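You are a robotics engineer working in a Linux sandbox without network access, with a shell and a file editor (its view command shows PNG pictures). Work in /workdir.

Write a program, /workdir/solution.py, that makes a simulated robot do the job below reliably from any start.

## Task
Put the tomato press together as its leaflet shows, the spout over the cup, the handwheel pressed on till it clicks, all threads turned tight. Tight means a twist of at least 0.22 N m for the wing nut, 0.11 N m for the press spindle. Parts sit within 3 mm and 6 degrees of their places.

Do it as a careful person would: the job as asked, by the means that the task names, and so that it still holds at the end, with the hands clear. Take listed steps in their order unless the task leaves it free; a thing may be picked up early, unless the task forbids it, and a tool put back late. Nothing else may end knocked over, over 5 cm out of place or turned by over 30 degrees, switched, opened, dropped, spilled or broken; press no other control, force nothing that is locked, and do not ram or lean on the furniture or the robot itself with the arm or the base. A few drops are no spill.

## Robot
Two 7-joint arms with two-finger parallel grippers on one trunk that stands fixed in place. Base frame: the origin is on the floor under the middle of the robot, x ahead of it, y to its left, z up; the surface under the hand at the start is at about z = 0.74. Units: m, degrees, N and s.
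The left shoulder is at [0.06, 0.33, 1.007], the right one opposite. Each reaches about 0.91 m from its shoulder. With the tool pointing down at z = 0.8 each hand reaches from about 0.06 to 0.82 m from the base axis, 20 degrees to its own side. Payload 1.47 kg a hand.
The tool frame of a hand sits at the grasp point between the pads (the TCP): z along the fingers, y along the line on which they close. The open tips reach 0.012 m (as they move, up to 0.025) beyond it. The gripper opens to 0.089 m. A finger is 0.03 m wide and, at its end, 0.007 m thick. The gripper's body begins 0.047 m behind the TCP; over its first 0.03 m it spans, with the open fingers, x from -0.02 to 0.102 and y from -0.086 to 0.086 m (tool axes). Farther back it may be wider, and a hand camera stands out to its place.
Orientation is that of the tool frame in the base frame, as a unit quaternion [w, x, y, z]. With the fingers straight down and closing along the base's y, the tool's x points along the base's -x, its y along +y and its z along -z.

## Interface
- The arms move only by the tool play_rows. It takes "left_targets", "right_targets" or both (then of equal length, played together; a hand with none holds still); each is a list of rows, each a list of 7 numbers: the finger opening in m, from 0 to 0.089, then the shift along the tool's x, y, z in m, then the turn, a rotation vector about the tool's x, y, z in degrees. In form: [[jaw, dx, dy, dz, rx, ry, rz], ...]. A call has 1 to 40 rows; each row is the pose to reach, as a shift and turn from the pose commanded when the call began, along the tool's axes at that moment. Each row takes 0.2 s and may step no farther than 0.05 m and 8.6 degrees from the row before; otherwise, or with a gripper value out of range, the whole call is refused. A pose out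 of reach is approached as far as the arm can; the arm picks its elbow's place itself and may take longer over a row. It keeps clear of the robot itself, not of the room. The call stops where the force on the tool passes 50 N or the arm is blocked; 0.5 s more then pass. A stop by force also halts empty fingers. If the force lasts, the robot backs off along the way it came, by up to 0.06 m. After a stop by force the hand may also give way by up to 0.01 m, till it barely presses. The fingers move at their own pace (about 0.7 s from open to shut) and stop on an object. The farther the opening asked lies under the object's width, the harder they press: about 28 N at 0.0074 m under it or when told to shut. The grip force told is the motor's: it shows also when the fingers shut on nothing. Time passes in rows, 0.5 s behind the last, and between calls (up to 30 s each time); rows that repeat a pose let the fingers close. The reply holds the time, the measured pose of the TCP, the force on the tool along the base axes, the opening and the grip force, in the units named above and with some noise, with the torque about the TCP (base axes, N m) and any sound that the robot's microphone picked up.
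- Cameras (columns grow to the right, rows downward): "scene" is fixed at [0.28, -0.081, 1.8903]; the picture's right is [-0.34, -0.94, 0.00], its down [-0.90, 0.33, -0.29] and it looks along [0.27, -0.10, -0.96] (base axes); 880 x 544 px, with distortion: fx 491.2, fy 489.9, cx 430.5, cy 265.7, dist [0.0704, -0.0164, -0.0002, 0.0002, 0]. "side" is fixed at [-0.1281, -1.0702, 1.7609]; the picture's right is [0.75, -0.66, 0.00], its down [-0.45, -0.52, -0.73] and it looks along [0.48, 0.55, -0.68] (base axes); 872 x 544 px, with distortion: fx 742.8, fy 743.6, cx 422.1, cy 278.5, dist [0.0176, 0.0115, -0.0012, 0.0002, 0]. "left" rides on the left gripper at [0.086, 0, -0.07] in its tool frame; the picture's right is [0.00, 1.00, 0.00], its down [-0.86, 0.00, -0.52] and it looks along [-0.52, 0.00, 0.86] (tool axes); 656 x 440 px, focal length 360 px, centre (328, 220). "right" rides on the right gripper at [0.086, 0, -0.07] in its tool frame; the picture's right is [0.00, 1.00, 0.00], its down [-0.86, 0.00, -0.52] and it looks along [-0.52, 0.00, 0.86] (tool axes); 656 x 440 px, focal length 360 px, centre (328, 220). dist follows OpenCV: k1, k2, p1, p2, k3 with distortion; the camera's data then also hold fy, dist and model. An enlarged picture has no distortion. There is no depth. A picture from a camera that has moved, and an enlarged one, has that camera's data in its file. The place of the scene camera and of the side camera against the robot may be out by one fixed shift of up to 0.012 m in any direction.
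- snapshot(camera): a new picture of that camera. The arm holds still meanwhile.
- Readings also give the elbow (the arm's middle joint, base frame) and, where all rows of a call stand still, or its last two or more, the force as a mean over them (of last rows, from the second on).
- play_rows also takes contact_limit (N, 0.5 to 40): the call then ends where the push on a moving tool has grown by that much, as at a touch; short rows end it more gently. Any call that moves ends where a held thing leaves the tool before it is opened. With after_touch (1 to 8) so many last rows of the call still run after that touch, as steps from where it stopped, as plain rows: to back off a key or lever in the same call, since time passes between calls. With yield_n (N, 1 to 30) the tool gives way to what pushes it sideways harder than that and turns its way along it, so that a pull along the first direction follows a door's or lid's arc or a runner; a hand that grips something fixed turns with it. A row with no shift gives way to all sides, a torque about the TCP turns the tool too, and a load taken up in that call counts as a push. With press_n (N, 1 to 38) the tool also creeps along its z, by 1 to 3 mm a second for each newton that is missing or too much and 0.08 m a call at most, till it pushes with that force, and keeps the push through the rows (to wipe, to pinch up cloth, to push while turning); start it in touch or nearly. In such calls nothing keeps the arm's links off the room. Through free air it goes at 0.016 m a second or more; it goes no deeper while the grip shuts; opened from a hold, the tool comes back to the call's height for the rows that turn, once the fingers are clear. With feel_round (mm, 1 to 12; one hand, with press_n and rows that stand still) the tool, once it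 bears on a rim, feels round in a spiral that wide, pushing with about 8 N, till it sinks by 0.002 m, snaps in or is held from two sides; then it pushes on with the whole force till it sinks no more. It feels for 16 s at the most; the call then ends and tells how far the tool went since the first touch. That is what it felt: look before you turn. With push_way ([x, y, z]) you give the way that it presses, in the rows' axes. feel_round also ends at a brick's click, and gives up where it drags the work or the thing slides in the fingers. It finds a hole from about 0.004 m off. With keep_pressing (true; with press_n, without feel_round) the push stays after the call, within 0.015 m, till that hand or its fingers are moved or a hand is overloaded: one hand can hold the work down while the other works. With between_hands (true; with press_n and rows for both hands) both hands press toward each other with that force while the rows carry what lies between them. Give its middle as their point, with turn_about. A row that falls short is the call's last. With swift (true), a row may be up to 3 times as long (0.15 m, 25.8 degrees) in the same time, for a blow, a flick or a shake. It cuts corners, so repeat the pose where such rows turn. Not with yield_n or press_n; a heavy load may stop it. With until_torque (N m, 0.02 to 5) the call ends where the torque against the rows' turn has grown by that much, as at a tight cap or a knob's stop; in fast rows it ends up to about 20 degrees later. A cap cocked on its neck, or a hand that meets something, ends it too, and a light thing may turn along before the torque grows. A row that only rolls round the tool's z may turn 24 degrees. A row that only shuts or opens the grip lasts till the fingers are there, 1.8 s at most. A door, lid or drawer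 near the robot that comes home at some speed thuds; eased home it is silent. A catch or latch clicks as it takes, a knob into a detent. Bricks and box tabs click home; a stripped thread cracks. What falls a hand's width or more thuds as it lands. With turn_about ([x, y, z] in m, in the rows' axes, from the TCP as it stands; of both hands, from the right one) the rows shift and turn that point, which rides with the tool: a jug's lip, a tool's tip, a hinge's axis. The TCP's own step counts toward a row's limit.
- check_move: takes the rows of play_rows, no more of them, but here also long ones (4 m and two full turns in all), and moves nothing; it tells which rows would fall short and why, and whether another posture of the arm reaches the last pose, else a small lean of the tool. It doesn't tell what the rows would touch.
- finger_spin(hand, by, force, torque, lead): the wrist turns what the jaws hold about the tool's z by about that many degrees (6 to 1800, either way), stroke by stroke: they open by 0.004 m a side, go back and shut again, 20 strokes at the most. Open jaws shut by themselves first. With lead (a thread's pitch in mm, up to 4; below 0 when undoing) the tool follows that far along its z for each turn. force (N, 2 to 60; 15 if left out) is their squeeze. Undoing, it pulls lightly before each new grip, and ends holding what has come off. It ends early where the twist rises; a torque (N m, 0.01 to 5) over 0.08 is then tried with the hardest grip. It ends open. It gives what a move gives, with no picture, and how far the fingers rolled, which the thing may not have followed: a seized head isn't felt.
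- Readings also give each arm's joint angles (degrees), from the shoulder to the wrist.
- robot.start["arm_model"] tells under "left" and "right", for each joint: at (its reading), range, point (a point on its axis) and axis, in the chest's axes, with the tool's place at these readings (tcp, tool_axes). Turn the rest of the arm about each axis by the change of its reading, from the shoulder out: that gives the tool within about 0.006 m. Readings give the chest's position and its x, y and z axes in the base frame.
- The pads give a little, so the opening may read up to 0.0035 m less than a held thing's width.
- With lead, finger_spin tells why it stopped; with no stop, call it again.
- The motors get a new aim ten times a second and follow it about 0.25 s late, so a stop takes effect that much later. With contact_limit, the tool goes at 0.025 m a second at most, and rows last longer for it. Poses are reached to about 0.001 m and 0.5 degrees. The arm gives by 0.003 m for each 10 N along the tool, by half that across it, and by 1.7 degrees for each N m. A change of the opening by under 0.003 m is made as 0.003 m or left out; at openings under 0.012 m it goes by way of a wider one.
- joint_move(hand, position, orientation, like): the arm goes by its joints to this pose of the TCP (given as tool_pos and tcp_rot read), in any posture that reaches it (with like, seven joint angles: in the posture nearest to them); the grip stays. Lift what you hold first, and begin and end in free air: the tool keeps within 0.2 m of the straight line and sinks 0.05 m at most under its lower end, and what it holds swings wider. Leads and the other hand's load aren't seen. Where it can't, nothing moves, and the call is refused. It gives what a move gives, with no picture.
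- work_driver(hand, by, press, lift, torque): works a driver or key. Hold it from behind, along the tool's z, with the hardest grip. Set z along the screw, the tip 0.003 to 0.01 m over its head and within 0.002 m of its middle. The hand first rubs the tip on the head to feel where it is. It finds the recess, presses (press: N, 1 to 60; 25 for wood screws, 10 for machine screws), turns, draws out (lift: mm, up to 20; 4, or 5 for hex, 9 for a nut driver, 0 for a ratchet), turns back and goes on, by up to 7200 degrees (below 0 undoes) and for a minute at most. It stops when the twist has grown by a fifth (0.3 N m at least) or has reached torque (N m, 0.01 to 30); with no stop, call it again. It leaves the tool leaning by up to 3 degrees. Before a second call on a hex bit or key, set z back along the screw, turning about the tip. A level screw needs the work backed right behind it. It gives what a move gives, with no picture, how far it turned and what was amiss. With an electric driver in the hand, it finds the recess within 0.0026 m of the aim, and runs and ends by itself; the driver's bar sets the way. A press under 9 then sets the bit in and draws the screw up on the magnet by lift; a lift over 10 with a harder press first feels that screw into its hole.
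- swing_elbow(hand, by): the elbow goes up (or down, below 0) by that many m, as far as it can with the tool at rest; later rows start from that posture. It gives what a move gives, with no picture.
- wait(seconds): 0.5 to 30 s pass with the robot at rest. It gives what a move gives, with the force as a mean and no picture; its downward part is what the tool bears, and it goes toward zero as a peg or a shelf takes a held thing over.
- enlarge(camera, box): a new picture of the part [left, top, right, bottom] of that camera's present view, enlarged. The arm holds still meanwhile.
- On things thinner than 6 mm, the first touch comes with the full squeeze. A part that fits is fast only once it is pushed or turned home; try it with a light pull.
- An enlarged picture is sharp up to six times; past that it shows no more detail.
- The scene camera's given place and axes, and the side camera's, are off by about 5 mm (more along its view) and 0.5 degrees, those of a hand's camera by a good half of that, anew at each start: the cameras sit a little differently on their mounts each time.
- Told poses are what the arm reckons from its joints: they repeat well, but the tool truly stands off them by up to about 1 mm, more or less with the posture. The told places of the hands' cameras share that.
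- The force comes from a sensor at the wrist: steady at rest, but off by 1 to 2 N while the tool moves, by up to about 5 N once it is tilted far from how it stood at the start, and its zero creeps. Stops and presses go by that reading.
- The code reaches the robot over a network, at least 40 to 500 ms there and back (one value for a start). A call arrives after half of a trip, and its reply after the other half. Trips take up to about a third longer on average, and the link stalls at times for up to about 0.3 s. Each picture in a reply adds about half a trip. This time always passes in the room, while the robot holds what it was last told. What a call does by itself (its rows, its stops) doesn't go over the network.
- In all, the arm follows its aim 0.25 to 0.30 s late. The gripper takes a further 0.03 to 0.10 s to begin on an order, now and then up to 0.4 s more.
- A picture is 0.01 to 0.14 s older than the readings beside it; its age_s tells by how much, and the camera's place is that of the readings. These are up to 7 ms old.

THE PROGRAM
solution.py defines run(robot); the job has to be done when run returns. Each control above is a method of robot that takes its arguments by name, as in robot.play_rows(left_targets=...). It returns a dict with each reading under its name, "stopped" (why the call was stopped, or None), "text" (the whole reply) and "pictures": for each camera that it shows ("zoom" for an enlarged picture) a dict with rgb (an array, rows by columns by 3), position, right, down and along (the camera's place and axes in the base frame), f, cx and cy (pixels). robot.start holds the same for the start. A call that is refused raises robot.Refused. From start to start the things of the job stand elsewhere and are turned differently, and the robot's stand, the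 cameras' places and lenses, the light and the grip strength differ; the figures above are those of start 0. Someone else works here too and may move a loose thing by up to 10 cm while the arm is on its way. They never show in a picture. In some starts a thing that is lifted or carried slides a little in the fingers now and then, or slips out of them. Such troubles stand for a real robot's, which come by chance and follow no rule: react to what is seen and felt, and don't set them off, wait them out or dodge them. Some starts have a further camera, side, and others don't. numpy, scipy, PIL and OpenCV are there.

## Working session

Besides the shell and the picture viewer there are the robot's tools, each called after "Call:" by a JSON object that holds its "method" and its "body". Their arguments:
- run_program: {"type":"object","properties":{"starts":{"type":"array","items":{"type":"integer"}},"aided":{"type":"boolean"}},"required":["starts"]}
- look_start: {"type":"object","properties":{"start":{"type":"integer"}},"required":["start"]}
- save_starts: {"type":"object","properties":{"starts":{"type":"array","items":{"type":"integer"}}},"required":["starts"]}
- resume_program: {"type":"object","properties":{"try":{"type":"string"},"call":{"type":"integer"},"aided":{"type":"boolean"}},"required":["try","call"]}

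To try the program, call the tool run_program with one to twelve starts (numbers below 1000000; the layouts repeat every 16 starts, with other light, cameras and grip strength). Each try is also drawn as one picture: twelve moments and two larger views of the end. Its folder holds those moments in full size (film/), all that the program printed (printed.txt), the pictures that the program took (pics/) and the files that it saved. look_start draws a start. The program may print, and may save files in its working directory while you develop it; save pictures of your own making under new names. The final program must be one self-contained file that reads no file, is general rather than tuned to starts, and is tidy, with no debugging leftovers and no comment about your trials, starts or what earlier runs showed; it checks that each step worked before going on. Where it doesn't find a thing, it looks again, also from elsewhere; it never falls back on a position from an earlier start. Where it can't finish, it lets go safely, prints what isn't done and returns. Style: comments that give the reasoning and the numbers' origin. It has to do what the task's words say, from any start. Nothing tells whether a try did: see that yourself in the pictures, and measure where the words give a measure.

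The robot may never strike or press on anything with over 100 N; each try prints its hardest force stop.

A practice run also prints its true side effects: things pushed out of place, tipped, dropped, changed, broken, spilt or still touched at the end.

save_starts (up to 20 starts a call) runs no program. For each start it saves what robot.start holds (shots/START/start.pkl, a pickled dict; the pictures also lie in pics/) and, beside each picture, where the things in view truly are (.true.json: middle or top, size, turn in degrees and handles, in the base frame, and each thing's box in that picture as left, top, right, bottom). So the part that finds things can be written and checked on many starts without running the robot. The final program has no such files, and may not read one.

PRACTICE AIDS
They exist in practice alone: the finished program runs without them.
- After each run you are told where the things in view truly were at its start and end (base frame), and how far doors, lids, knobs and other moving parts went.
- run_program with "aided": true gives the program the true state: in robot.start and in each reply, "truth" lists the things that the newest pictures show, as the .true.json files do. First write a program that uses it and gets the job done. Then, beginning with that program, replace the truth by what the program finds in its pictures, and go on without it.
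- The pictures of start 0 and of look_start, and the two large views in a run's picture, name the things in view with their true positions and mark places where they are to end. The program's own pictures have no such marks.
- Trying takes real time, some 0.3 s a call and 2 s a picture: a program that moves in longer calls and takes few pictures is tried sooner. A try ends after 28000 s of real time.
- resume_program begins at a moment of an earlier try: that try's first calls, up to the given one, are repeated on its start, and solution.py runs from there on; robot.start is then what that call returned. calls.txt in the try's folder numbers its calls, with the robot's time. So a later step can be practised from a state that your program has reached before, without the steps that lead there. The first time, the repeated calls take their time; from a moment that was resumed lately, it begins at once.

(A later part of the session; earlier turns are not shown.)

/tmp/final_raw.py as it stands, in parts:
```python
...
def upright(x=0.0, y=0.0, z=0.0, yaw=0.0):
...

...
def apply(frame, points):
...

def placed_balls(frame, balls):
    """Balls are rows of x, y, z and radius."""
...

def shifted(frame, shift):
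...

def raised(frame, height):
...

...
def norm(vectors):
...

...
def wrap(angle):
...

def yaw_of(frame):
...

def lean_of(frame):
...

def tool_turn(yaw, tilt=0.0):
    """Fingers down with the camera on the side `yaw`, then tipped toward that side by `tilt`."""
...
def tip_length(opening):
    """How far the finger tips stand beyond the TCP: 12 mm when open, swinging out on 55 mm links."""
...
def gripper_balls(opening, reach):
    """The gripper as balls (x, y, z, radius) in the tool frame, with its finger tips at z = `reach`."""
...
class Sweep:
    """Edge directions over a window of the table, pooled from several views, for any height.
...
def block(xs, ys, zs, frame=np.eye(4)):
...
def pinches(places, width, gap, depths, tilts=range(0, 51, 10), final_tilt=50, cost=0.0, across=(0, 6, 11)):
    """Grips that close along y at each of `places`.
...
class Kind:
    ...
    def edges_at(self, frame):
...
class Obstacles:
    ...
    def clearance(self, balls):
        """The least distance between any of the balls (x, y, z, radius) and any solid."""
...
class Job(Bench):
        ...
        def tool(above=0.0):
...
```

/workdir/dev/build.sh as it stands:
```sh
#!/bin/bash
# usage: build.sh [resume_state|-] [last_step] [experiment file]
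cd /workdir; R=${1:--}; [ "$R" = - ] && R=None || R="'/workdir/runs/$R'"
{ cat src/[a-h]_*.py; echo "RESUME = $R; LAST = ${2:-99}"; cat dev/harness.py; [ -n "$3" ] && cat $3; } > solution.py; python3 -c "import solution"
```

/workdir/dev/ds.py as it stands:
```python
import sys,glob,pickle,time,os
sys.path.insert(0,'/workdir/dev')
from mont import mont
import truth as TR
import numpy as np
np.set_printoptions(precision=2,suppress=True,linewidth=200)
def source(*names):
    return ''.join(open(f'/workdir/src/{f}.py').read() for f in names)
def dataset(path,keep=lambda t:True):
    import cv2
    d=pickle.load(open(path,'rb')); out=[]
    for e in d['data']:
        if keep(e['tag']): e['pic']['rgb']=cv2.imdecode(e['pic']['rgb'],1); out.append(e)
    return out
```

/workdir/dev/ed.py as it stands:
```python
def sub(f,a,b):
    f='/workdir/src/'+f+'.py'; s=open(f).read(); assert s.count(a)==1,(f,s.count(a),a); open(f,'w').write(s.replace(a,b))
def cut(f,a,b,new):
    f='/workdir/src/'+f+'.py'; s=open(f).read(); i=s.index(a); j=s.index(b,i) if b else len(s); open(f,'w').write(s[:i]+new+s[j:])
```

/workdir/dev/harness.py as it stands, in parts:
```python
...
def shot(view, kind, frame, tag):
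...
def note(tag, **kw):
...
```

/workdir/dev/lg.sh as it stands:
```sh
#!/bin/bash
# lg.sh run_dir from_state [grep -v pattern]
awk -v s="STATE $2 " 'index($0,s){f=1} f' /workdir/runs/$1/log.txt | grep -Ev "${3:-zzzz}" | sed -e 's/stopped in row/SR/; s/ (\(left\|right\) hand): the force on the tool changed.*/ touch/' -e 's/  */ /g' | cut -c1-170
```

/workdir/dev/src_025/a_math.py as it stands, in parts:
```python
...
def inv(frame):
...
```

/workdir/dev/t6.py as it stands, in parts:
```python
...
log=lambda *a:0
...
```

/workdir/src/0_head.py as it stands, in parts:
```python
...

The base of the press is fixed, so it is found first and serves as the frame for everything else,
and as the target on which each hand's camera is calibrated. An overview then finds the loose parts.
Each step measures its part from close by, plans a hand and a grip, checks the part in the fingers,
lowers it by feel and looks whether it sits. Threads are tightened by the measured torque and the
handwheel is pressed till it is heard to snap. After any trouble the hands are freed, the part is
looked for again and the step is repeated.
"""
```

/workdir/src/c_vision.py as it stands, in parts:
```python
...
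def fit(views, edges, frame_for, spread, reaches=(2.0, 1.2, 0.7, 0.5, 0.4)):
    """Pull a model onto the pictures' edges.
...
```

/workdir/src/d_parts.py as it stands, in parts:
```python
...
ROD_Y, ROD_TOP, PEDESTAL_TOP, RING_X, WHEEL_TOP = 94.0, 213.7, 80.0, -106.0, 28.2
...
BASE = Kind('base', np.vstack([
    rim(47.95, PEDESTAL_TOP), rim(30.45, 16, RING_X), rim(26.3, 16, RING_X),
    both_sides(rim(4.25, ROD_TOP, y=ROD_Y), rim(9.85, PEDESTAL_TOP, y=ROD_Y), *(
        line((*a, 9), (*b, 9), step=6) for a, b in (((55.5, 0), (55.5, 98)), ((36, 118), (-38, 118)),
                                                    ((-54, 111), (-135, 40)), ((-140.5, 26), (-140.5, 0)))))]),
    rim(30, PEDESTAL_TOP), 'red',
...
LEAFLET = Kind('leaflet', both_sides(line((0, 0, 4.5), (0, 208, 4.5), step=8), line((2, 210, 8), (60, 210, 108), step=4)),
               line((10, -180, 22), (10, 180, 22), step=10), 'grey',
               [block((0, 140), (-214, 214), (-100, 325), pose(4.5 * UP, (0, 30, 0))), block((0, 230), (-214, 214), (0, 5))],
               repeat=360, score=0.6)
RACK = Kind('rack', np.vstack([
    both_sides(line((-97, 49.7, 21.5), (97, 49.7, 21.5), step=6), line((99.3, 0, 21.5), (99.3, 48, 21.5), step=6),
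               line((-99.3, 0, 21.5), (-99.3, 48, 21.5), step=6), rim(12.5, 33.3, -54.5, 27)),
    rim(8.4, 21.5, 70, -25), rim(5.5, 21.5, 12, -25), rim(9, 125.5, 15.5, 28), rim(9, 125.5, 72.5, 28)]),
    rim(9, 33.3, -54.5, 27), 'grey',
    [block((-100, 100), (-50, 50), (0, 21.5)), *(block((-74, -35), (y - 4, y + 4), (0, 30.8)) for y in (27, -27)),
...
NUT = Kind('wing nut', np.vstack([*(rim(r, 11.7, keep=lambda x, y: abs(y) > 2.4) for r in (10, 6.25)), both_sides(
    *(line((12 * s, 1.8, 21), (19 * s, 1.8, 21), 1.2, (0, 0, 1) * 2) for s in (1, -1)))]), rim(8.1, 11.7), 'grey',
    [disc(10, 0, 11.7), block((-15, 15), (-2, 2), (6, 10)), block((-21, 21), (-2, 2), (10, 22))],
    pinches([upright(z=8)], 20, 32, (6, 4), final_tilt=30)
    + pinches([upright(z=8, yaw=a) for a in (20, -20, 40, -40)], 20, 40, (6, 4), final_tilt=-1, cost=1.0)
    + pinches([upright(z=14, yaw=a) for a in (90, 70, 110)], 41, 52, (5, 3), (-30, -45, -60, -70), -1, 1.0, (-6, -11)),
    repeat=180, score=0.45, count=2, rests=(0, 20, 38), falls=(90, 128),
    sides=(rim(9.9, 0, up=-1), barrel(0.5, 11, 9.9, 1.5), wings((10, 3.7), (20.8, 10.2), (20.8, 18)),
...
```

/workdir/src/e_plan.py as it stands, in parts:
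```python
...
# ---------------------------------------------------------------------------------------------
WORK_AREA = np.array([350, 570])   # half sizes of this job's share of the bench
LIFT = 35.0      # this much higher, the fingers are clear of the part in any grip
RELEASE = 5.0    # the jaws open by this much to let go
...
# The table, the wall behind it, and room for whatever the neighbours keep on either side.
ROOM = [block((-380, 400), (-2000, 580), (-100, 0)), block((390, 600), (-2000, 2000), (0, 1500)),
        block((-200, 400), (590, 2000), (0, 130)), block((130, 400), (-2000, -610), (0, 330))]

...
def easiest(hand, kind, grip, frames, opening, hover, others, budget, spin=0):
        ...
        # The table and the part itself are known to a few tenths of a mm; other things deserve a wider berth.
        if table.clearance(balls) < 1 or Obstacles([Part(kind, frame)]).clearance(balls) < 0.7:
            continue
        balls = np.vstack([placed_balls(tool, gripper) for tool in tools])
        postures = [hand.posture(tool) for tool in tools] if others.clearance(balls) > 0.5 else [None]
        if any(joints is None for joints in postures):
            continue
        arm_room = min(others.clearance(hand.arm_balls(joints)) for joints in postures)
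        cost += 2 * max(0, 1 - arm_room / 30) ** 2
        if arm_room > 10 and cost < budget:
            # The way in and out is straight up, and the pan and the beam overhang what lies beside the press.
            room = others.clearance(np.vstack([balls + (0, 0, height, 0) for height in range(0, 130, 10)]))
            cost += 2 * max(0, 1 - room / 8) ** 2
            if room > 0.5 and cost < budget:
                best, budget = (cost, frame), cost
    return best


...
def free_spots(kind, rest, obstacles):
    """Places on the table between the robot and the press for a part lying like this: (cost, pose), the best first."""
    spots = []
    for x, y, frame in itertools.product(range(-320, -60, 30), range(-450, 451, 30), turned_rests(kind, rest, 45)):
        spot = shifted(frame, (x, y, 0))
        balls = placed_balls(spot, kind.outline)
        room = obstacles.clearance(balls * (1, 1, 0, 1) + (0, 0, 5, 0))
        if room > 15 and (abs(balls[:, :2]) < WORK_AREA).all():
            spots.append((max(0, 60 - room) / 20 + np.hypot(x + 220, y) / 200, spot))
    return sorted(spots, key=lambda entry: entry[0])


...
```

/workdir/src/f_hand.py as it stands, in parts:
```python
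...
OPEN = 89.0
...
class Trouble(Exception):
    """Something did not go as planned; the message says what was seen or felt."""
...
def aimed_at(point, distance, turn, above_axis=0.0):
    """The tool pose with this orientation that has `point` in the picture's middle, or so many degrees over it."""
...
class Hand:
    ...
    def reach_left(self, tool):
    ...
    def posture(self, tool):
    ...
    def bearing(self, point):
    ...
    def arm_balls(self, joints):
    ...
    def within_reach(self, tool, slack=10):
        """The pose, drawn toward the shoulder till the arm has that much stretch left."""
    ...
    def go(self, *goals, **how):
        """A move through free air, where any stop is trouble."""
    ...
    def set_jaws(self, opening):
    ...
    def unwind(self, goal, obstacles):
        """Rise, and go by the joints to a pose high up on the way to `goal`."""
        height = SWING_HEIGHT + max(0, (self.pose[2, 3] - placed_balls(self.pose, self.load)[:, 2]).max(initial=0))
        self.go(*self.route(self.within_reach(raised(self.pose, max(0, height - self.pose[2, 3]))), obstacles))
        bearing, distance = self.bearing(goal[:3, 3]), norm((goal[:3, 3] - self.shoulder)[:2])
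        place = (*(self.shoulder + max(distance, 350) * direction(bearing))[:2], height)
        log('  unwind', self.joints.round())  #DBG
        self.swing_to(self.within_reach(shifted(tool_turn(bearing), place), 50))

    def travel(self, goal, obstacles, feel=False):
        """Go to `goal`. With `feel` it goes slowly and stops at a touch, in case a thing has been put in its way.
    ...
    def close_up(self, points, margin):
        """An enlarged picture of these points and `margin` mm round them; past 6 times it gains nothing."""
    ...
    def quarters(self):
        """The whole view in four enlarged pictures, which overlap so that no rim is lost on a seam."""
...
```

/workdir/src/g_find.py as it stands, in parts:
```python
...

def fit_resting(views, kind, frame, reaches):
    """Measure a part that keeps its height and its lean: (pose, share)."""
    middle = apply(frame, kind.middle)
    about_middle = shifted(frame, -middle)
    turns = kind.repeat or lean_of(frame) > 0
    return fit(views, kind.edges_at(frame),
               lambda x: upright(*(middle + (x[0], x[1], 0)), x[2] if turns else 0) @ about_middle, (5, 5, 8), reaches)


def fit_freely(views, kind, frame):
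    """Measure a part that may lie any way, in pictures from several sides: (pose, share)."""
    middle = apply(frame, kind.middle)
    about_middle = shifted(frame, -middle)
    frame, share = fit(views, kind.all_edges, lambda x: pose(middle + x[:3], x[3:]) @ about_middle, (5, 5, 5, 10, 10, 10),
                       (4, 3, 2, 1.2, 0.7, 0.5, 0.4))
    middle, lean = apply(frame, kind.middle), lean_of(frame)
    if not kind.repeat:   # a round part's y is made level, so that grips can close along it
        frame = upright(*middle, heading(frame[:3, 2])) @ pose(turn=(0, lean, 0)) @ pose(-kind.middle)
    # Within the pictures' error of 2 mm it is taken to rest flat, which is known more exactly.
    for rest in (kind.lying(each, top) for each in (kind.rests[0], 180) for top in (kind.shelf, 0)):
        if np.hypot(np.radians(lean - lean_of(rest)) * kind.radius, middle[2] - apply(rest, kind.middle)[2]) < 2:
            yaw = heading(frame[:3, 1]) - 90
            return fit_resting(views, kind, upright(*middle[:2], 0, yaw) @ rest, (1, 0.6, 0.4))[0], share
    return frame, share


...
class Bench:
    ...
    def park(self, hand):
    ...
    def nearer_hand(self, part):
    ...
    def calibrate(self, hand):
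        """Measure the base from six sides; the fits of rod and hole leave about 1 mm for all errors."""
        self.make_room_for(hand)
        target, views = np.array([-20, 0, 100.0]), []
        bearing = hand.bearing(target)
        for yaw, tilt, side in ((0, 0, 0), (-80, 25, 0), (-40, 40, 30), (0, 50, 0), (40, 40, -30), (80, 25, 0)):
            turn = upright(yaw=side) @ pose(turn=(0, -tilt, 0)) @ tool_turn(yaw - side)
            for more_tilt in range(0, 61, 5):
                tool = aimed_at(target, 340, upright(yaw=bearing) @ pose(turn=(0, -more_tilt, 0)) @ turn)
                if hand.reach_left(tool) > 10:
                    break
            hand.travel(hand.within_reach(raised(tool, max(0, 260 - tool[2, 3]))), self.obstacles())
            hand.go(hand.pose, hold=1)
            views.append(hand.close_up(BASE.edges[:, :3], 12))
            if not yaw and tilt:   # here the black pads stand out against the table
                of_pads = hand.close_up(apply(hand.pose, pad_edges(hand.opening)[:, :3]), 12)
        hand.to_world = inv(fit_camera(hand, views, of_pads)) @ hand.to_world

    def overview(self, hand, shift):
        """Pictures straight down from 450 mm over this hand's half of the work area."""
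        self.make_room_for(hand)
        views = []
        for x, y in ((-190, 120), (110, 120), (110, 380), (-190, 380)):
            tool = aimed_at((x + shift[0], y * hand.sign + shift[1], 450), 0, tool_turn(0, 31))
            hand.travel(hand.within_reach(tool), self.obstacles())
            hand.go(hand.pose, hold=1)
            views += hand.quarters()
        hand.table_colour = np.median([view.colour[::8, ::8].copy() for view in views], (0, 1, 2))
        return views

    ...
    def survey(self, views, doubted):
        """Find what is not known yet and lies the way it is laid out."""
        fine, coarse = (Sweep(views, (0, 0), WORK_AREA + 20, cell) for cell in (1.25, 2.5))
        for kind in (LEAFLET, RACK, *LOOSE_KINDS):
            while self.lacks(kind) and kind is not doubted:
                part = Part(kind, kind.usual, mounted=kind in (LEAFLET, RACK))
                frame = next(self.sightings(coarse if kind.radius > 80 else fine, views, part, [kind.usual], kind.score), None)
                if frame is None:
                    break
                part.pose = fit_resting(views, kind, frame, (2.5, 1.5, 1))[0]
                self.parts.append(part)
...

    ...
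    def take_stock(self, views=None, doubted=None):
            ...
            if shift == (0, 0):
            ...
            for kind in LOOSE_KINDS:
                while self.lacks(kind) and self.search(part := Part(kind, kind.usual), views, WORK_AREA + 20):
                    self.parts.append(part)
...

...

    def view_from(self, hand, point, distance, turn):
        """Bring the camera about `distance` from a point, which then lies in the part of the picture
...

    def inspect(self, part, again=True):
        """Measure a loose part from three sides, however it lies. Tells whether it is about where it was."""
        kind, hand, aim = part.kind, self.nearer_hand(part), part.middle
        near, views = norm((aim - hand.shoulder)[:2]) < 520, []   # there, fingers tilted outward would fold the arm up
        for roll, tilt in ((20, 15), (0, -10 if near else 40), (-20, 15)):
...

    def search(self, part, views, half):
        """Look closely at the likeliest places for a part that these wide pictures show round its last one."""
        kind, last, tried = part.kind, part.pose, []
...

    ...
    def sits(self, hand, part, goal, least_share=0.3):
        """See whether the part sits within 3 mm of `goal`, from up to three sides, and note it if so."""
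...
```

```bash
cd /workdir; dev/lg.sh 030_start81 9 'score|start ' | cut -c1-230 | head -90; df -h /workdir | tail -1; free -m
```

```text
[457] STATE 9 call 457 t 596/880 cpu 67 real 1017 MB 312
[459] travel right [-416. -578. 360.] lack 0 miss [0.1 0.3 0.8] slack 243 elbow 531/537 armroom 562 q [-22 -37 -18 126 -11 90 13]
[461] travel left [ 17. -49. 279.] lack 0 miss [-0.4 -0.5 0.1] slack 10 elbow 414/420 armroom 251 q [ 26 52 31 41 -47 84 18]
[464] travel left [ -8. 35. 262.] lack 0 miss [-0.7 -0.9 0.1] slack 182 elbow 528/538 armroom 226 q [-20 21 48 109 -40 20 29]
[467] travel left [ 93. 63. 204.] lack 0 miss [ 0.3 -0. -0.5] slack 10 elbow 370/388 armroom 168 q [ -4 63 48 42 -22 72 0]
[469] seen crossbeam share 0.72 moved by [ 0.7 -0.5 0.8] lean 2.0 foot [104.5 -29.2 0.2]
[469] plan crossbeam left cost 4.7 tilt 20/20 at [ 2. -91. 32.] goal [ 84. 230. 1.] lean 2
[471] travel left [86. 81. 68.] lack 0 miss [-0.2 1. -0.1] slack 25 elbow 331/365 armroom 73 q [-10 71 53 53 -34 62 -64]
[473] low look share 0.90 shift [-0.2 -0.1 0. ]
[477] TROUBLE the fingers met something on their way to the crossbeam
[477] STATE t477 call 477 t 926/887 cpu 72 real 1062 MB 312
Trouble: the fingers met something on their way to the crossbeam.
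[484] travel right [-416. -578. 360.] lack 0 miss [ 0.4 0.6 -0.1] slack 243 elbow 531/537 armroom 562 q [-23 -37 -18 126 -11 90 13]
[485] unwind [-12. 49. 62. 44. -27. 91. -61.]
[487] travel left [ 17. -49. 279.] lack 0 miss [ 0.1 -0.2 0.2] slack 10 elbow 420/421 armroom 251 q [ 39 49 -5 43 -19 78 11]
[490] travel left [ -8. 35. 263.] lack 0 miss [0.1 0.3 0.2] slack 182 elbow 538/538 armroom 229 q [ 22 14 2 111 -2 15 1]
[493] travel left [ 93. 63. 204.] lack 0 miss [ 0.1 -0.9 0.5] slack 10 elbow 388/388 armroom 169 q [ 9 56 11 43 14 70 -12]
[495] seen crossbeam share 0.75 moved by [ 0.1 0.1 -0.4] lean 1.7 foot [105.1 -62. -0.2]
[495] plan crossbeam left cost 6.1 tilt 50/50 at [ -0. -102. 29.] goal [ 85. 160. 1.] lean 2
[497] travel left [87. 92. 65.] lack 0 miss [ 0.6 0.6 -0.5] slack 23 elbow 323/327 armroom 119 q [-10 70 33 53 22 61 -98]
[499] low look share 0.88 shift [-0.1 -0.3 0. ]
[505] gripped 31.9 (want 32) miss [ 0.1 0. -0. ] force [-2.8 0.7 2.2]
[511] travel left [ 48. 99. 219.] lack 0 miss [-0.1 0.4 -0.6] slack 58 elbow 468/468 armroom 189 q [ 27 37 -4 71 -22 62 18]
[514] travel left [-18. 183. 187.] lack 0 miss [-0.2 -0.6 0.9] slack 254 elbow 543/543 armroom 217 q [ 14 12 -2 128 -4 0 4]
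[517] travel left [ 77. 232. 204.] lack 0 miss [ 0.7 0.4 -0.3] slack 62 elbow 465/466 armroom 254 q [ -7 38 11 72 18 60 -17]
[519] seen crossbeam share 0.82 moved by [ 0.1 1. -0.8] lean 0.0 foot [ 85.6 161.4 0. ]
[519] plan crossbeam left cost 1.2 tilt 10/10 at [-0. -3. 28.] goal [ 0. 0. 188.] lean 0
[521] travel left [ 86. 165. 63.] lack 0 miss [-0.4 0. -0.3] slack 20 elbow 363/362 armroom 106 q [ 1 62 17 52 -5 65 -78]
[523] low look share 0.88 shift [0.1 0.2 0. ]
[531] gripped 31.9 (want 32) miss [-0. 0. -0.2] force [-2.5 0.3 1.8]
[534] held slide 1.4 width 31.9 F [-0.9 -0.5 -3.5]
[535] travel left [ 0. 3. 267.] lack 0 miss [1.3 0.6 1.1] slack 12 elbow 426/433 armroom 245 q [ 16 48 19 43 -5 86 -62]
[537] held slide 1.2 width 31.9 F [-1. -0.1 -3.5]
[541] down -> [ 0.2 -0.3 26.6] entry 25.7 F [0. 0.3 2.3] SR 7 touch
[543] held slide 1.6 width 31.9 F [-1.7 0.4 -2. ]
[544] rub 1.0 -> [ 0.1 1.1 23.9] F [0.3 3. 0.5] aim [0.1 1.4] None
[545] down -> [ 0.1 1. 22.4] entry 25.7 F [0.8 0.8 0. ] SR 5 touch
[546] rub 1.0 -> [ 0.3 0.9 20.6] F [0.2 0.7 1. ] aim [0.2 1.5] None
[547] down -> [ 0.5 1.3 20.3] entry 25.7 F [ 0.4 -0.5 2.7] SR 6 touch
[548] rub 1.0 -> [-0.3 2.1 18.2] F [ 0.3 -0.5 0.4] aim [0.2 1.5] None
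[549] down -> [ 0.1 1.8 16.2] entry 25.7 F [0.2 0.2 1. ] SR 6 touch
[550] rub 1.0 -> [-0. 1.6 16.2] F [0.7 0.1 7.4] aim [0.3 1.5] None
[551] down -> [ 0.2 1.7 16.2] entry 25.7 F [ 0.6 -0.3 3.6] SR 3 touch
[552] rub 1.0 -> [ 0.4 1.7 16.2] F [0.7 0.2 6.9] aim [0.4 1.5] None
[553] down -> [ 0.4 1.7 16.2] entry 25.7 F [ 0.7 -0.2 3.8] SR 5 touch
[554] rub 1.6 -> [ 0.1 1.6 16.1] F [-2.3 2. 6.8] aim [-0.2 1.9] None
[555] down -> [ 0.2 1.6 16.1] entry 25.7 F [ 1.4 -0.2 3.4] SR 4 touch
[556] rub 1.6 -> [-0.1 1.5 15.9] F [ 0.8 -0.3 6.9] aim [-0.1 1.9] None
[557] down -> [-0. 1.5 15.9] entry 25.7 F [ 1.2 -0.3 3.9] SR 5 touch
[558] rub 2.4 -> [ 0.6 1.3 15.8] F [-1.6 -0.1 2.9] aim [0.4 1.3] SR 15 touch
[559] down -> [ 0.7 1.3 15.9] entry 25.7 F [ 0.7 -0.5 2.7] SR 6 touch
[560] rub 3.2 -> [-2.4 0.8 11.9] F [-6.2 -0.5 0.2] aim [-3.1 0.7] None
[561] down -> [-2.2 0.6 11.1] entry 25.7 F [-1.6 -1.6 1. ] SR 6 touch
[562] rub 1.0 -> [-1.7 0.7 10. ] F [-3.4 -1.6 3. ] aim [-2.1 0.5] None
[563] down -> [-2.2 1. 9. ] entry 25.7 F [-1.8 -2. 0.5] SR 5 touch
[564] rub 1.0 -> [-2.2 0.8 8.8] F [-6.2 0.1 3.5] aim [-3. 0.8] None
[565] down -> [-1.8 0.9 7.4] entry 25.7 F [-1.4 -0.6 1. ] SR 4 touch
[566] rub 1.0 -> [-1.9 1.2 7.2] F [ 2.7 -1.3 3.8] aim [-1.5 1.1] None
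[567] down -> [-1.9 1.1 7.2] entry 25.7 F [ 0.6 -0.4 3.2] SR 5 touch
[568] rub 1.0 -> [-1.9 1. 7.2] F [-0.4 0. 7. ] aim [-1.6 1.1] None
[569] down -> [-1.9 1. 7.2] entry 25.7 F [ 0.9 -0.2 3.7] SR 3 touch
[570] rub 1.6 -> [-2. 0.2 7.1] F [-1.3 -2.3 7. ] aim [-2.2 -0.1] None
[571] down -> [-2. 0.2 7.1] entry 25.7 F [-0.5 -0.7 3.9] SR 4 touch
[572] rub 1.6 -> [-2. -0. 7.1] F [-1.1 -0.1 6.9] aim [-2.3 -0.1] None
[573] down -> [-2. -0.1 7.1] entry 25.7 F [ 0.3 -0.2 3.8] SR 5 touch
[574] rub 2.4 -> [-2.1 -0.5 3.4] F [ 1.8 -0.8 -1. ] aim [-1.9 -0.6] None
[575] down -> [-2.1 -0.5 1.2] entry 25.7 F [-0.1 0.5 -0.2] SR 6 touch
[578] travel left [-37. 19. 391.] lack 0 miss [-0.2 0.5 0.2] slack 60 elbow 528/527 armroom 370 q [20 19 10 73 -4 68 2]
[580] mounted crossbeam share 0.65 off [-2. 0.5 0. ] yaw 1.2
[580] STATE 10 call 580 t 1156/935 cpu 79 real 1587 MB 312
[582] travel left [-422. 543. 360.] lack 0 miss [0.3 0.2 0.3] slack 243 elbow 531/537 armroom 482 q [-22 -37 -19 125 -12 90 13]
[583] travel right [-114. -338. 112.] lack 0 miss [-0.2 -0.3 0.2] slack 276 elbow 549/549 armroom 270 q [ 6 9 -11 131 43 36 -41]
[586] travel right [-148. -312. 92.] lack 0 miss [-0.4 0.3 0.1] slack 402 elbow 550/549 armroom 223 q [ 40 8 -32 135 164 2 -158]
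[589] unwind [ 78. -19. -55. 108. 145. -48. -149.]
[591] travel right [-119. -281. 112.] lack 0 miss [-0. 0.2 0.3] slack 276 elbow 549/549 armroom 191 q [ 21 9 -8 131 -39 34 38]
[593] seen washer share 0.96 moved by [-0.3 -0.9 0. ] lean 0.0 foot [ -76. -306.7 30.8]
[593] plan washer right cost 3.6 tilt 20/20 at [ 3. 0. 24.] goal [ 0. 94. 210.] lean 0
[595] travel right [ -73. -307. 90.] lack 0 miss [-0. -0.2 -0.2] slack 267 elbow 537/537 armroom 225 q [ 4 15 0 131 -3 14 4]
[597] low look share 0.98 shift [0.1 0.5 0. ]
[603] gripped 24.7 (want 25) miss [-0.8 0. 0.5] force [-0.8 -0.4 0.5]
[606] held slide 1.0 width 24.7 F [-0.3 -0.9 0.3]
[608] travel right [ 2. 95. 263.] lack 0 miss [-1.4 1.5 -0.2] slack 26 elbow 439/442 armroom 231 q [ 30 45 11 55 -12 60 12]
[610] held slide 1.0 width 24.7 F [-0.2 -0.4 0.5]
[614] down -> [ 0.1 -0.8 9.8] entry 9.7 F [ 0. -0.2 0.6] SR 7 touch
[616] held slide -0.4 width 24.7 F [ 0. -0.7 1.5]
[617] rub 1.0 -> [-0.3 0.8 10.2] F [ 0.3 -1.3 2.1] aim [ 0. -0.2] None
[618] down -> [-0.6 0.7 10.2] entry 9.7 F [ 0.1 -0.8 1.4] SR 5 touch
[619] rub 1.0 -> [ 1.6 -1.7 10.1] F [ 0.7 -0.2 3. ] aim [ 0.1 -0.2] None
[620] down -> [ 0.1 -0.8 10.1] entry 9.7 F [ 0.7 -0.4 0.9] SR 5 touch
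[621] rub 1.6 -> [-0.1 0.3 10. ] F [ 0.6 -0.1 3.1] aim [ 0.2 -0.2] None
/dev/vda        252G  5.3G   76G   7% /
               total        used        free      shared  buff/cache   available
Mem:            3984         349        3462          13         421        3635
Swap:              0           0           0
```

```bash
cd /workdir; for d in runs/030_start* runs/025_start*; do echo -n "${d##*/}: "; grep -B12 'mounted washer' $d/log.txt | grep 'down ->' | awk '{printf "%s | ", $0} END{print ""}' | sed 's/\[[0-9]*\] *down -> //g; s/entry 9.7//g; s/stopped in row[^|]*/T /g; s/  */ /g; s/F \[[^]]*\]//g' | cut -c1-220; done; echo; grep -h 'mounted' runs/030_start*/log.txt | awk '{k=$3; for(i=1;i<=NF;i++) if($i=="share") s=$(i+1); n[k]++; if(!(k in mn)||s<mn[k]) mn[k]=s; t[k]+=s} END{for(k in n) print k, n[k], mn[k], t[k]/n[k]}'
```

```text
030_start81: [-0.5 0.6 9.9]  T | [-0.3 0.1 9.9]  T | [0.2 0. 9.9]  T | [-0.5 0.1 9.6]  T | [ 0.3 -0. 9.1]  T | [ 1.2 -0.8 7.2]  None | [-0.1 0.1 10.1]  T | [-0.1 1.5 6.8]  T | 
030_start82: [ 0.4 -0.7 4.2]  None | [ 0.1 -0.1 8.3]  T | [-0.5 0.5 4.5]  None | 
030_start83: 
030_start87: [ 0.6 -0. 5.4]  None | [-0.2 0.3 5.2]  None | 
030_start88: [0.4 0.3 5.3]  None | [-0. -0.6 5.5]  None | 
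030_start90: [-0.3 0.1 5.4]  None | [ 0.2 -0.2 5.9]  None | 
030_start91: [ 0.2 -0.1 4.1]  None | [-0.1 0.2 5. ]  None | 
030_start92: [0.1 0.2 5.4]  None | [0. 0. 4.3]  None | 
030_start94: [0.2 0.2 4.2]  None | [0.4 0. 5.9]  None | 
030_start95: [ 0.2 -0.2 3.9]  None | [ 0. -0.5 4.3]  None | 
025_start64: [-0.3 0.2 5.4]  None | [-0.1 0. 4.7]  None | 
025_start66: 
025_start68: [-0.5 0.2 4.8]  None | [-0.4 0.1 4.4]  None | 
025_start69: [0.3 0.1 4.6]  None | [-0.2 -0.4 7.9]  T | [-0.5 0.2 6.1]  T | 
025_start70: [ 0.1 -0.4 4.6]  None | [-0.3 -0.1 5.6]  None | 
025_start72: [-0. 0.3 3.9]  None | [-0.5 0. 9.2]  T | [-0.6 -0.3 5. ]  None | 
025_start73: [-0.1 0.3 4.6]  None | [0.1 0.1 4. ]  None | 
025_start74: [ 0.1 -0. 5. ]  None | [0.4 0.1 4.8]  None | 
025_start76: 
025_start77: [ 0.1 -0.1 4.6]  None | [0.5 0.3 5.4]  None | 

pan 10 0.59 0.736
sieve 10 0.84 0.89
spindle 12 0.68 0.758333
basket 10 0.33 0.755
washer 18 0.69 0.971111
pad 9 0.58 0.693333
handwheel 6 0.81 0.843333
plate 10 0.71 0.85
wing 26 0.54 0.706923
tube 18 0.48 0.666111
cup 10 0.89 0.931
crossbeam 9 0.60 0.676667
tray 10 0.38 0.77
```

```bash
cd /workdir; dev/lg.sh 030_start87 12 'score|start ' | grep -B14 -A12 -m1 'found no way' | cut -c1-200; echo ...; dev/lg.sh 030_start83 5 'score|start |travel' | tail -30
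```

```text
[758] travel right [ -43. -114. 164.] lack 0 miss [-0.7 0.7 -0.2] slack 153 elbow 517/517 armroom 172 q [ 27 23 2 102 -31 46 26]
[760] seen wing nut share 0.28 moved by [0.7 0.2 0. ] lean 0.0 foot [ 5.2 -127. 0. ]
[761] travel right [ -32. -140. 261.] lack 0 miss [ 1.3 0.2 -0.2] slack 149 elbow 541/542 armroom 260 q [ 14 13 6 102 -2 45 1]
[767] travel right [-150. -205. 88.] lack 0 miss [-1.2 -0.4 0.2] slack 291 elbow 547/547 armroom 223 q [ 7 10 5 134 44 31 -43]
[770] travel right [-189. -189. 68.] lack 0 miss [ 0.3 -0. 0.3] slack 410 elbow 549/541 armroom 212 q [ 46 9 -23 138 170 6 -165]
[773] unwind [ 64. -13. -34. 108. 162. -44. -164.]
[775] travel right [-169. -152. 88.] lack 0 miss [ 0.9 -0.2 -0. ] slack 291 elbow 547/547 armroom 219 q [ 24 10 5 134 -46 32 44]
[777] seen wing nut share 0.69 moved by [-0.5 -1.3 -1. ] lean 89.4 foot [-117.8 -162.8 -1.1]
[777] plan wing nut right cost 10.5 tilt 45/25 at [ 0. 21. 19.] goal [-234. 0. 3.] lean 20
[779] travel right [-130. -168. 65.] lack 0 miss [ 0.4 0.1 -0.4] slack 354 elbow 525/517 armroom 192 q [ -21 21 37 130 -162 11 143]
[781] low look share 0.88 shift [ 0.2 -0.1 0. ]
[789] gripped 42.0 (want 41) miss [ 0.5 -0. -0.2] force [ 0.1 -0.4 0.7]
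[792] held slide -0.1 width 42.0 F [ 0.3 -0.1 0.2]
[793] unwind [ -30. -2. 46. 94. -171. -43. 165.]
[793] TROUBLE it found no way there; nothing moved
[793] STATE t793 call 793 t 1431/1502 cpu 92 real 1926 MB 308
Trouble: it found no way there; nothing moved.
[798] unwind [ -30. -2. 46. 94. -171. -43. 165.]
[798] TROUBLE it found no way there; nothing moved
[798] STATE t798 call 798 t 1506/1508 cpu 92 real 1934 MB 308
Trouble: it found no way there; nothing moved.
[803] unwind [ -30. -2. 46. 94. -171. -43. 165.]
[803] TROUBLE it found no way there; nothing moved
[803] STATE t803 call 803 t 1512/1514 cpu 92 real 1941 MB 308
Trouble: it found no way there; nothing moved.
[808] unwind [ -30. -2. 46. 94. -172. -43. 165.]
[808] TROUBLE it found no way there; nothing moved
...
Trouble: the pad is nowhere to be seen.
[623] unwind [-41. -54. 61. 120. 41. 62. 9.]
[667] survey [('base', [0.0, 0.0], 0), ('leaflet', [169.0, 76.0], 0), ('rack', [-57.0, -347.0], -2), ('pan', [1.0, -0.0], 0), ('tray', [-1.0, -0.0], -30), ('basket', [-0.
[707] unwind [-99. -32. 88. 100. 43. 53. -20.]
[720] survey [('base', [0.0, 0.0], 0), ('leaflet', [169.0, 76.0], 0), ('rack', [-57.0, -347.0], -2), ('pan', [1.0, -0.0], 0), ('tray', [-1.0, -0.0], -30), ('basket', [-0.
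[766] unwind [-34. 46. 55. 55. -41. 63. 10.]
[773] survey [('base', [0.0, 0.0], 0), ('leaflet', [169.0, 76.0], 0), ('rack', [-57.0, -347.0], -2), ('pan', [1.0, -0.0], 0), ('tray', [-1.0, -0.0], -30), ('basket', [-0.
[773] TROUBLE the pad is nowhere to be seen
[773] STATE t773 call 773 t 1340/1365 cpu 261 real 1621 MB 311
Trouble: the pad is nowhere to be seen.
[788] unwind [-41. -54. 61. 120. 41. 62. 9.]
[832] survey [('base', [0.0, 0.0], 0), ('leaflet', [169.0, 76.0], 0), ('rack', [-57.0, -347.0], -2), ('pan', [1.0, -0.0], 0), ('tray', [-1.0, -0.0], -30), ('basket', [-0.
[872] unwind [-101. -16. 100. 102. 20. 45. -6.]
[885] survey [('base', [0.0, 0.0], 0), ('leaflet', [169.0, 76.0], 0), ('rack', [-57.0, -347.0], -2), ('pan', [1.0, -0.0], 0), ('tray', [-1.0, -0.0], -30), ('basket', [-0.
[931] unwind [-34. 47. 57. 54. -43. 64. 10.]
[938] survey [('base', [0.0, 0.0], 0), ('leaflet', [169.0, 76.0], 0), ('rack', [-57.0, -347.0], -2), ('pan', [1.0, -0.0], 0), ('tray', [-1.0, -0.0], -30), ('basket', [-0.
[938] TROUBLE the pad is nowhere to be seen
[938] STATE t938 call 938 t 1605/1630 cpu 348 real 1937 MB 311
Trouble: the pad is nowhere to be seen.
[953] unwind [-41. -54. 61. 120. 40. 62. 9.]
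[997] survey [('base', [0.0, 0.0], 0), ('leaflet', [169.0, 76.0], 0), ('rack', [-57.0, -347.0], -2), ('pan', [1.0, -0.0], 0), ('tray', [-1.0, -0.0], -30), ('basket', [-0.
[1037] unwind [-98. -29. 90. 100. 38. 51. -17.]
[1050] survey [('base', [0.0, 0.0], 0), ('leaflet', [169.0, 76.0], 0), ('rack', [-57.0, -347.0], -2), ('pan', [1.0, -0.0], 0), ('tray', [-1.0, -0.0], -30), ('basket', [-0
[1096] unwind [-33. 46. 54. 54. -41. 64. 9.]
[1103] survey [('base', [0.0, 0.0], 0), ('leaflet', [169.0, 76.0], 0), ('rack', [-57.0, -347.0], -2), ('pan', [1.0, -0.0], 0), ('tray', [-1.0, -0.0], -30), ('basket', [-0
[1103] TROUBLE the pad is nowhere to be seen
[1103] STATE t1103 call 1103 t 1850/1875 cpu 407 real 2182 MB 311
Trouble: the pad is nowhere to be seen.
Giving up: 5 tries have failed. Not done: pad, tube, tube, crossbeam, washer, washer, wing nut, wing nut, spindle, handwheel.
[1106] END real 2195.11 cpu 406.98
```

```bash
cd /workdir; cp -r src dev/src_030; cat > dev/p.py <<'EOF'
from ed import *
sub('0_head','''The base of the press is fixed, so it is found first and serves as the frame for everything else,
and as the target on which each hand's camera is calibrated. An overview then finds the loose parts.''',
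'''The base of the press is found first. It serves as the frame for everything else, and as the target
on which each hand's camera is calibrated. An overview then finds the loose parts.''')
sub('0_head','''After any trouble the hands are freed, the part is
looked for again and the step is repeated.''','''After any trouble the hands are freed, the base
and the part are looked for again and the step is repeated.''')

# parts
sub('d_parts','''    + pinches([upright(z=8, yaw=a) for a in (20, -20, 40, -40)], 20, 40, (6, 4), final_tilt=-1, cost=1.0)
''','''    + pinches([upright(z=8, yaw=a) for a in (20, -20, 40, -40)], 20, 40, (6, 4), final_tilt=-1, cost=1.0)
    + pinches([upright(z=8, yaw=a) for a in (0, 15, -15, 27, -27)], 20, 36, (4,), (57, 64), -1, 1.5, (11,))
''')

# plan
sub('e_plan','''WORK_AREA = np.array([350, 570])   # half sizes of this job's share of the bench
''','''WORK_AREA = (-40, -50), np.array([420, 640])   # middle and half sizes of the bench, as far as the hands reach
''')
sub('e_plan','block((-380, 400), (-2000, 580), (-100, 0))','block((-460, 400), (-2000, 590), (-100, 0))')
sub('e_plan','block((-200, 400), (590, 2000), (0, 130))','block((-200, 400), (600, 2000), (0, 130))')
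sub('e_plan','''        cost += 2 * max(0, 1 - arm_room / 30) ** 2
''','''        # Where the sixth joint nears 0 the wrist's axes line up, and small moves wind them up.
        cost += 2 * max(0, 1 - arm_room / 30) ** 2 + 2 * np.clip(1 - min(joints[5] for joints in postures) / 25, 0, 1.5)
''')
sub('e_plan','range(-320, -60, 30)','range(-290, -60, 30)')
sub('e_plan','''        balls = placed_balls(spot, kind.outline)
        room = obstacles.clearance(balls * (1, 1, 0, 1) + (0, 0, 5, 0))
        if room > 15 and (abs(balls[:, :2]) < WORK_AREA).all():
''','''        room = obstacles.clearance(placed_balls(spot, kind.outline) * (1, 1, 0, 1) + (0, 0, 5, 0))
        if room > 15:
''')

# hand
sub('f_hand','''        self.swing_to(self.within_reach(shifted(tool_turn(bearing), place), 50))
''','''        with contextlib.suppress(self.robot.Refused):   # if the joints find no way, rows may still do
            self.swing_to(self.within_reach(shifted(tool_turn(bearing), place), 50))
''')

# find
cut('g_find','def fit_resting','def fit_freely','''def fit_resting(views, kind, frame, reaches, rise=0.01):
    """Measure a part that keeps its lean, and its height to about `rise`: (pose, share)."""
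    middle = apply(frame, kind.middle)
    about_middle = shifted(frame, -middle)
    turns = kind.repeat or lean_of(frame) > 0
    return fit(views, kind.edges_at(frame), lambda x: upright(*(middle + x[:3]), x[3] if turns else 0) @ about_middle,
               (5, 5, rise, 8), reaches)


def best_fit(fits):
    return max(fits, key=lambda found: found[1])


''')
sub('g_find','''    # Within the pictures' error of 2 mm it is taken to rest flat, which is known more exactly.
''','''    # Within the pictures' error of 2.5 mm it is taken to rest flat, which is known more exactly.
''')
sub('g_find','''        if np.hypot(np.radians(lean - lean_of(rest)) * kind.radius, middle[2] - apply(rest, kind.middle)[2]) < 2:
''','''        if abs(apply(frame - rest, kind.outline[:, :3])[:, 2]).max() < 2.5:
''')
sub('g_find','''            hand.travel(hand.within_reach(raised(tool, max(0, 260 - tool[2, 3]))), self.obstacles())
            hand.go(hand.pose, hold=1)
''','''            hand.travel(hand.within_reach(raised(tool, max(0, 260 - tool[2, 3]))), self.obstacles())
            hand.set_jaws(OPEN)
''')
sub('g_find','''            hand.travel(hand.within_reach(tool), self.obstacles())
            hand.go(hand.pose, hold=1)
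''','''            hand.travel(hand.within_reach(tool), self.obstacles())
            hand.set_jaws(OPEN)
''')
sub('g_find','Sweep(views, (0, 0), WORK_AREA + 20, cell)','Sweep(views, *WORK_AREA, cell)')
sub('g_find','views, WORK_AREA + 20):','views, *WORK_AREA):')
cut('g_find','    def view_from','    def inspect','''    def view_from(self, hand, point, distance, side):
        """Bring the camera about `distance` from a point, `side` degrees round from the far side of it.

        The point then lies in the part of the picture that the fingers leave free, and is seen 23 degrees
        off the vertical. The fingers lean outward only as far as the reach needs."""
        obstacles, balls = self.obstacles(), gripper_balls(OPEN, tip_length(OPEN))
        for farther in range(0, 300, 15):
            for lean in range(0, 36, 5):
                goal = aimed_at(point, distance + farther, tool_turn(hand.bearing(point), lean) @ upright(yaw=-side), 8)
                if hand.reach_left(goal) > 10:
                    break
            goal = hand.within_reach(goal)
            joints = hand.posture(goal)
            if joints is not None and obstacles.clearance(np.vstack([placed_balls(goal, balls), hand.arm_balls(joints)])) > 25:
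                break
        hand.travel(goal, obstacles)
        hand.set_jaws(OPEN)   # not sooner: beside the press, opening knuckles would push it

    def close_ups(self, hand, points, margin, distance, sides):
        views = []
        for side in sides:
            self.view_from(hand, (points.min(0) + points.max(0)) / 2, distance, side)
            views.append(hand.close_up(points, margin))
        return views

    def follow_base(self):
        """The base is not fastened, and a push slides it. Measure it again and move the world frame with it."""
        views = self.close_ups(self.nearer_hand(self.parts[0]), FOOT.edges[:, :3], 40, 360, (-100, 0, 100))
        peaks = Sweep(views, (0, 0), 130, 2).peaks(FOOT.edges, [upright(yaw=yaw) for yaw in range(-30, 31, 2)], 3, 10)
        frame, share = best_fit(fit_resting(views, FOOT, start, (4, 3, 2, 1.2, 0.7, 0.5))
                                for start in (np.eye(4), *(frame for _, frame in peaks)))
        log(f'  base share {share:.2f} at {frame[:3, 3].round(1)} yaw {yaw_of(frame):.2f}')  #DBG
        shot(views[1], FOOT, frame, 'look')  #DBG
        if share < 0.3:
            raise Trouble('the base of the press is not seen where it was')
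        if norm(apply(frame - np.eye(4), [(0, ROD_Y, 0), (0, -ROD_Y, 0)])).max() > 0.8:   # more than the pictures' error
            for hand in self.hands:
                hand.to_world = inv(frame) @ hand.to_world
            for part in self.parts:
                if not part.mounted or part.kind in (LEAFLET, RACK):
                    part.pose = inv(frame) @ part.pose

''')
cut('g_find','''        near, views = norm(''','''        note('inspect\'''','''        views = self.close_ups(hand, aim[None], kind.radius + 20, max(175, 2.2 * (kind.radius + 20)), (-100, 0, 100))
''')
sub('g_find','''            frame, share = max((frame, share), *fits, (frame, 0), key=lambda found: found[1])
''','''            frame, share = best_fit([(frame, share), *fits])
''')
sub('g_find','''    def search(self, part, views, half):
        """Look closely at the likeliest places for a part that these wide pictures show round its last one."""
        kind, last, tried = part.kind, part.pose, []
        sweep = Sweep(views, part.middle, half,''','''    def search(self, part, views, middle, half):
        """Look closely at the likeliest places for a part that these wide pictures show in this area."""
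        kind, last, tried = part.kind, part.pose, []
        sweep = Sweep(views, middle, half,''')
sub('g_find','''        self.view_from(hand, part.middle, 2.2 * half, tool_turn(hand.bearing(part.middle), 20))
        return self.search(part, hand.quarters(), half)
''','''        views = []
        for side in (-70, 70):
            self.view_from(hand, part.middle, 2.2 * half, side)
            views += hand.quarters()
        return self.search(part, views, part.middle, half)
''')
cut('g_find','    def sits',None,'''    def sits(self, hand, part, goal, least_share=0.3):
        """See from two sides, or else from four, whether the part sits within 3 mm of `goal`, and note it if so."""
        kind, views = part.kind, []
        starts = [goal @ upright(z=z, yaw=yaw) for z in (0, 4, 8) for yaw in (range(0, 180, 15) if kind is NUT else (0,))]
        for sides in ((-70, 70), (120, 0)):
            views += self.close_ups(hand, apply(goal, kind.edges[:, :3]), 10, max(175, 2.5 * kind.radius), sides)
            frame, share = best_fit(fit_resting(views, kind, start, (3, 2, 1.2, 0.7, 0.4), 3) for start in starts)
            miss = (frame - goal)[:3, 3]
            log(f' mounted {kind.name} share {share:.2f} off {miss.round(1)} yaw {wrap(yaw_of(frame) - yaw_of(goal)):.1f}')  #DBG
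            shot(views[-1], kind, frame, 'done')  #DBG
            if share > least_share and norm(miss) < 3:
                part.pose, part.mounted = raised(frame, -miss[2]), True   # the seat's height is known more exactly
                return True
        return False
''')
sub('d_parts','''# The leaflet is an A3''','''# What still shows of it with parts on it: the outline of its plate and the ends of the rods.
FOOT = Kind('base', BASE.edges[(BASE.edges[:, 2] < 10) | (BASE.edges[:, 2] > 200)], BASE.face, 'red', BASE.solids, repeat=360)
# The leaflet is an A3''')

# job
sub('h_job','''            if height > step.drop + 2.2 and last == np.inf:''','''            if height > low_enough and last == np.inf:''')
sub('h_job','''            if height < step.drop + 2.2:''','''            if height < low_enough:''')
sub('h_job','''        free = hand.force
        for _ in range(20):''','''        # The height is known to about 2 mm, but a washer's ledge lies only 1.5 mm over where it is let go.
        free, low_enough = hand.force, step.drop + 1 if step.drop else 2.2
        for _ in range(20):''')
sub('h_job','''            if not len(hand.load):
                hand.set_jaws(hand.opening + RELEASE)
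''','''            if not len(hand.load):
                hand.loosen()
''')
sub('h_job','''                hand.set_jaws(hand.opening + RELEASE)
                self.park(hand)''','''                hand.loosen()
                self.park(hand)''')
sub('h_job','''        hand.set_jaws(hand.opening + RELEASE)
        hand.go(hand.within_reach(raised(hand.pose, LIFT), 2), pace=8)''','''        hand.loosen()
        hand.go(hand.within_reach(raised(hand.pose, LIFT), 2), pace=8)''')
sub('f_hand','''    def swing_to(self''','''    def loosen(self):
        """Let go of whatever the jaws squeeze."""
        if self.jaws < self.opening - 1:
            self.set_jaws(self.opening + RELEASE)

    def swing_to(self''')
sub('h_job','''part.kind.middle)) * (1, 1, 0))
''','''part.kind.middle)) * (1, 1, 0))
        if len(self.parts) > 1:
            self.follow_base()
''')
sub('h_job','''"""After trouble: free the hands. A part''','''"""After trouble: free the hands and check the base. A part''')
EOF
cd dev; python3 p.py; cd ..; grep -n "WORK_AREA\|hand.go(hand.pose" src/*.py; dev/build.sh; python3 dev/t6.py wing 15 | cut -c1-200
```

```text
src/e_plan.py:5:WORK_AREA = (-40, -50), np.array([420, 640])   # middle and half sizes of the bench, as far as the hands reach
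src/g_find.py:183:        fine, coarse = (Sweep(views, *WORK_AREA, cell) for cell in (1.25, 2.5))
src/g_find.py:206:                while self.lacks(kind) and self.search(part := Part(kind, kind.usual), views, *WORK_AREA):
src/h_job.py:84:        hand.go(hand.pose, hold=1)
src/h_job.py:127:        hand.go(hand.pose, hold=1)
15: wing:r0.8/t9 wing:r7.2/t40>r0.0/t0
```

```bash
cd /workdir; for d in runs/0[2-3]*_start*; do s=${d##*start}; [ -f $d/log.txt ] && grep -m1 -o "('leaflet', \[[^]]*\], [-0-9]*)" $d/log.txt | sed "s/^/$((s%16)) /"; done | sort -n | uniq
```

```text
0 ('leaflet', [164.0, 86.0], 1)
1 ('leaflet', [163.0, 116.0], 4)
1 ('leaflet', [164.0, 115.0], 4)
2 ('leaflet', [165.0, 95.0], 0)
2 ('leaflet', [166.0, 96.0], 0)
3 ('leaflet', [169.0, 75.0], 0)
3 ('leaflet', [169.0, 76.0], 0)
4 ('leaflet', [169.0, 167.0], -1)
4 ('leaflet', [169.0, 168.0], 0)
5 ('leaflet', [179.0, 155.0], 1)
5 ('leaflet', [180.0, 155.0], 1)
6 ('leaflet', [182.0, 92.0], 0)
7 ('leaflet', [173.0, 129.0], 0)
8 ('leaflet', [176.0, 102.0], 1)
8 ('leaflet', [177.0, 102.0], 1)
8 ('leaflet', [177.0, 103.0], 0)
9 ('leaflet', [171.0, 102.0], -2)
9 ('leaflet', [172.0, 103.0], -2)
10 ('leaflet', [165.0, 107.0], -5)
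10 ('leaflet', [165.0, 108.0], -4)
10 ('leaflet', [166.0, 108.0], -5)
11 ('leaflet', [171.0, 100.0], 0)
12 ('leaflet', [172.0, 90.0], 0)
12 ('leaflet', [173.0, 90.0], 0)
12 ('leaflet', [173.0, 91.0], 0)
13 ('leaflet', [172.0, 100.0], 0)
13 ('leaflet', [172.0, 99.0], 0)
14 ('leaflet', [173.0, 109.0], 0)
14 ('leaflet', [174.0, 109.0], -1)
15 ('leaflet', [176.0, 72.0], -1)
```

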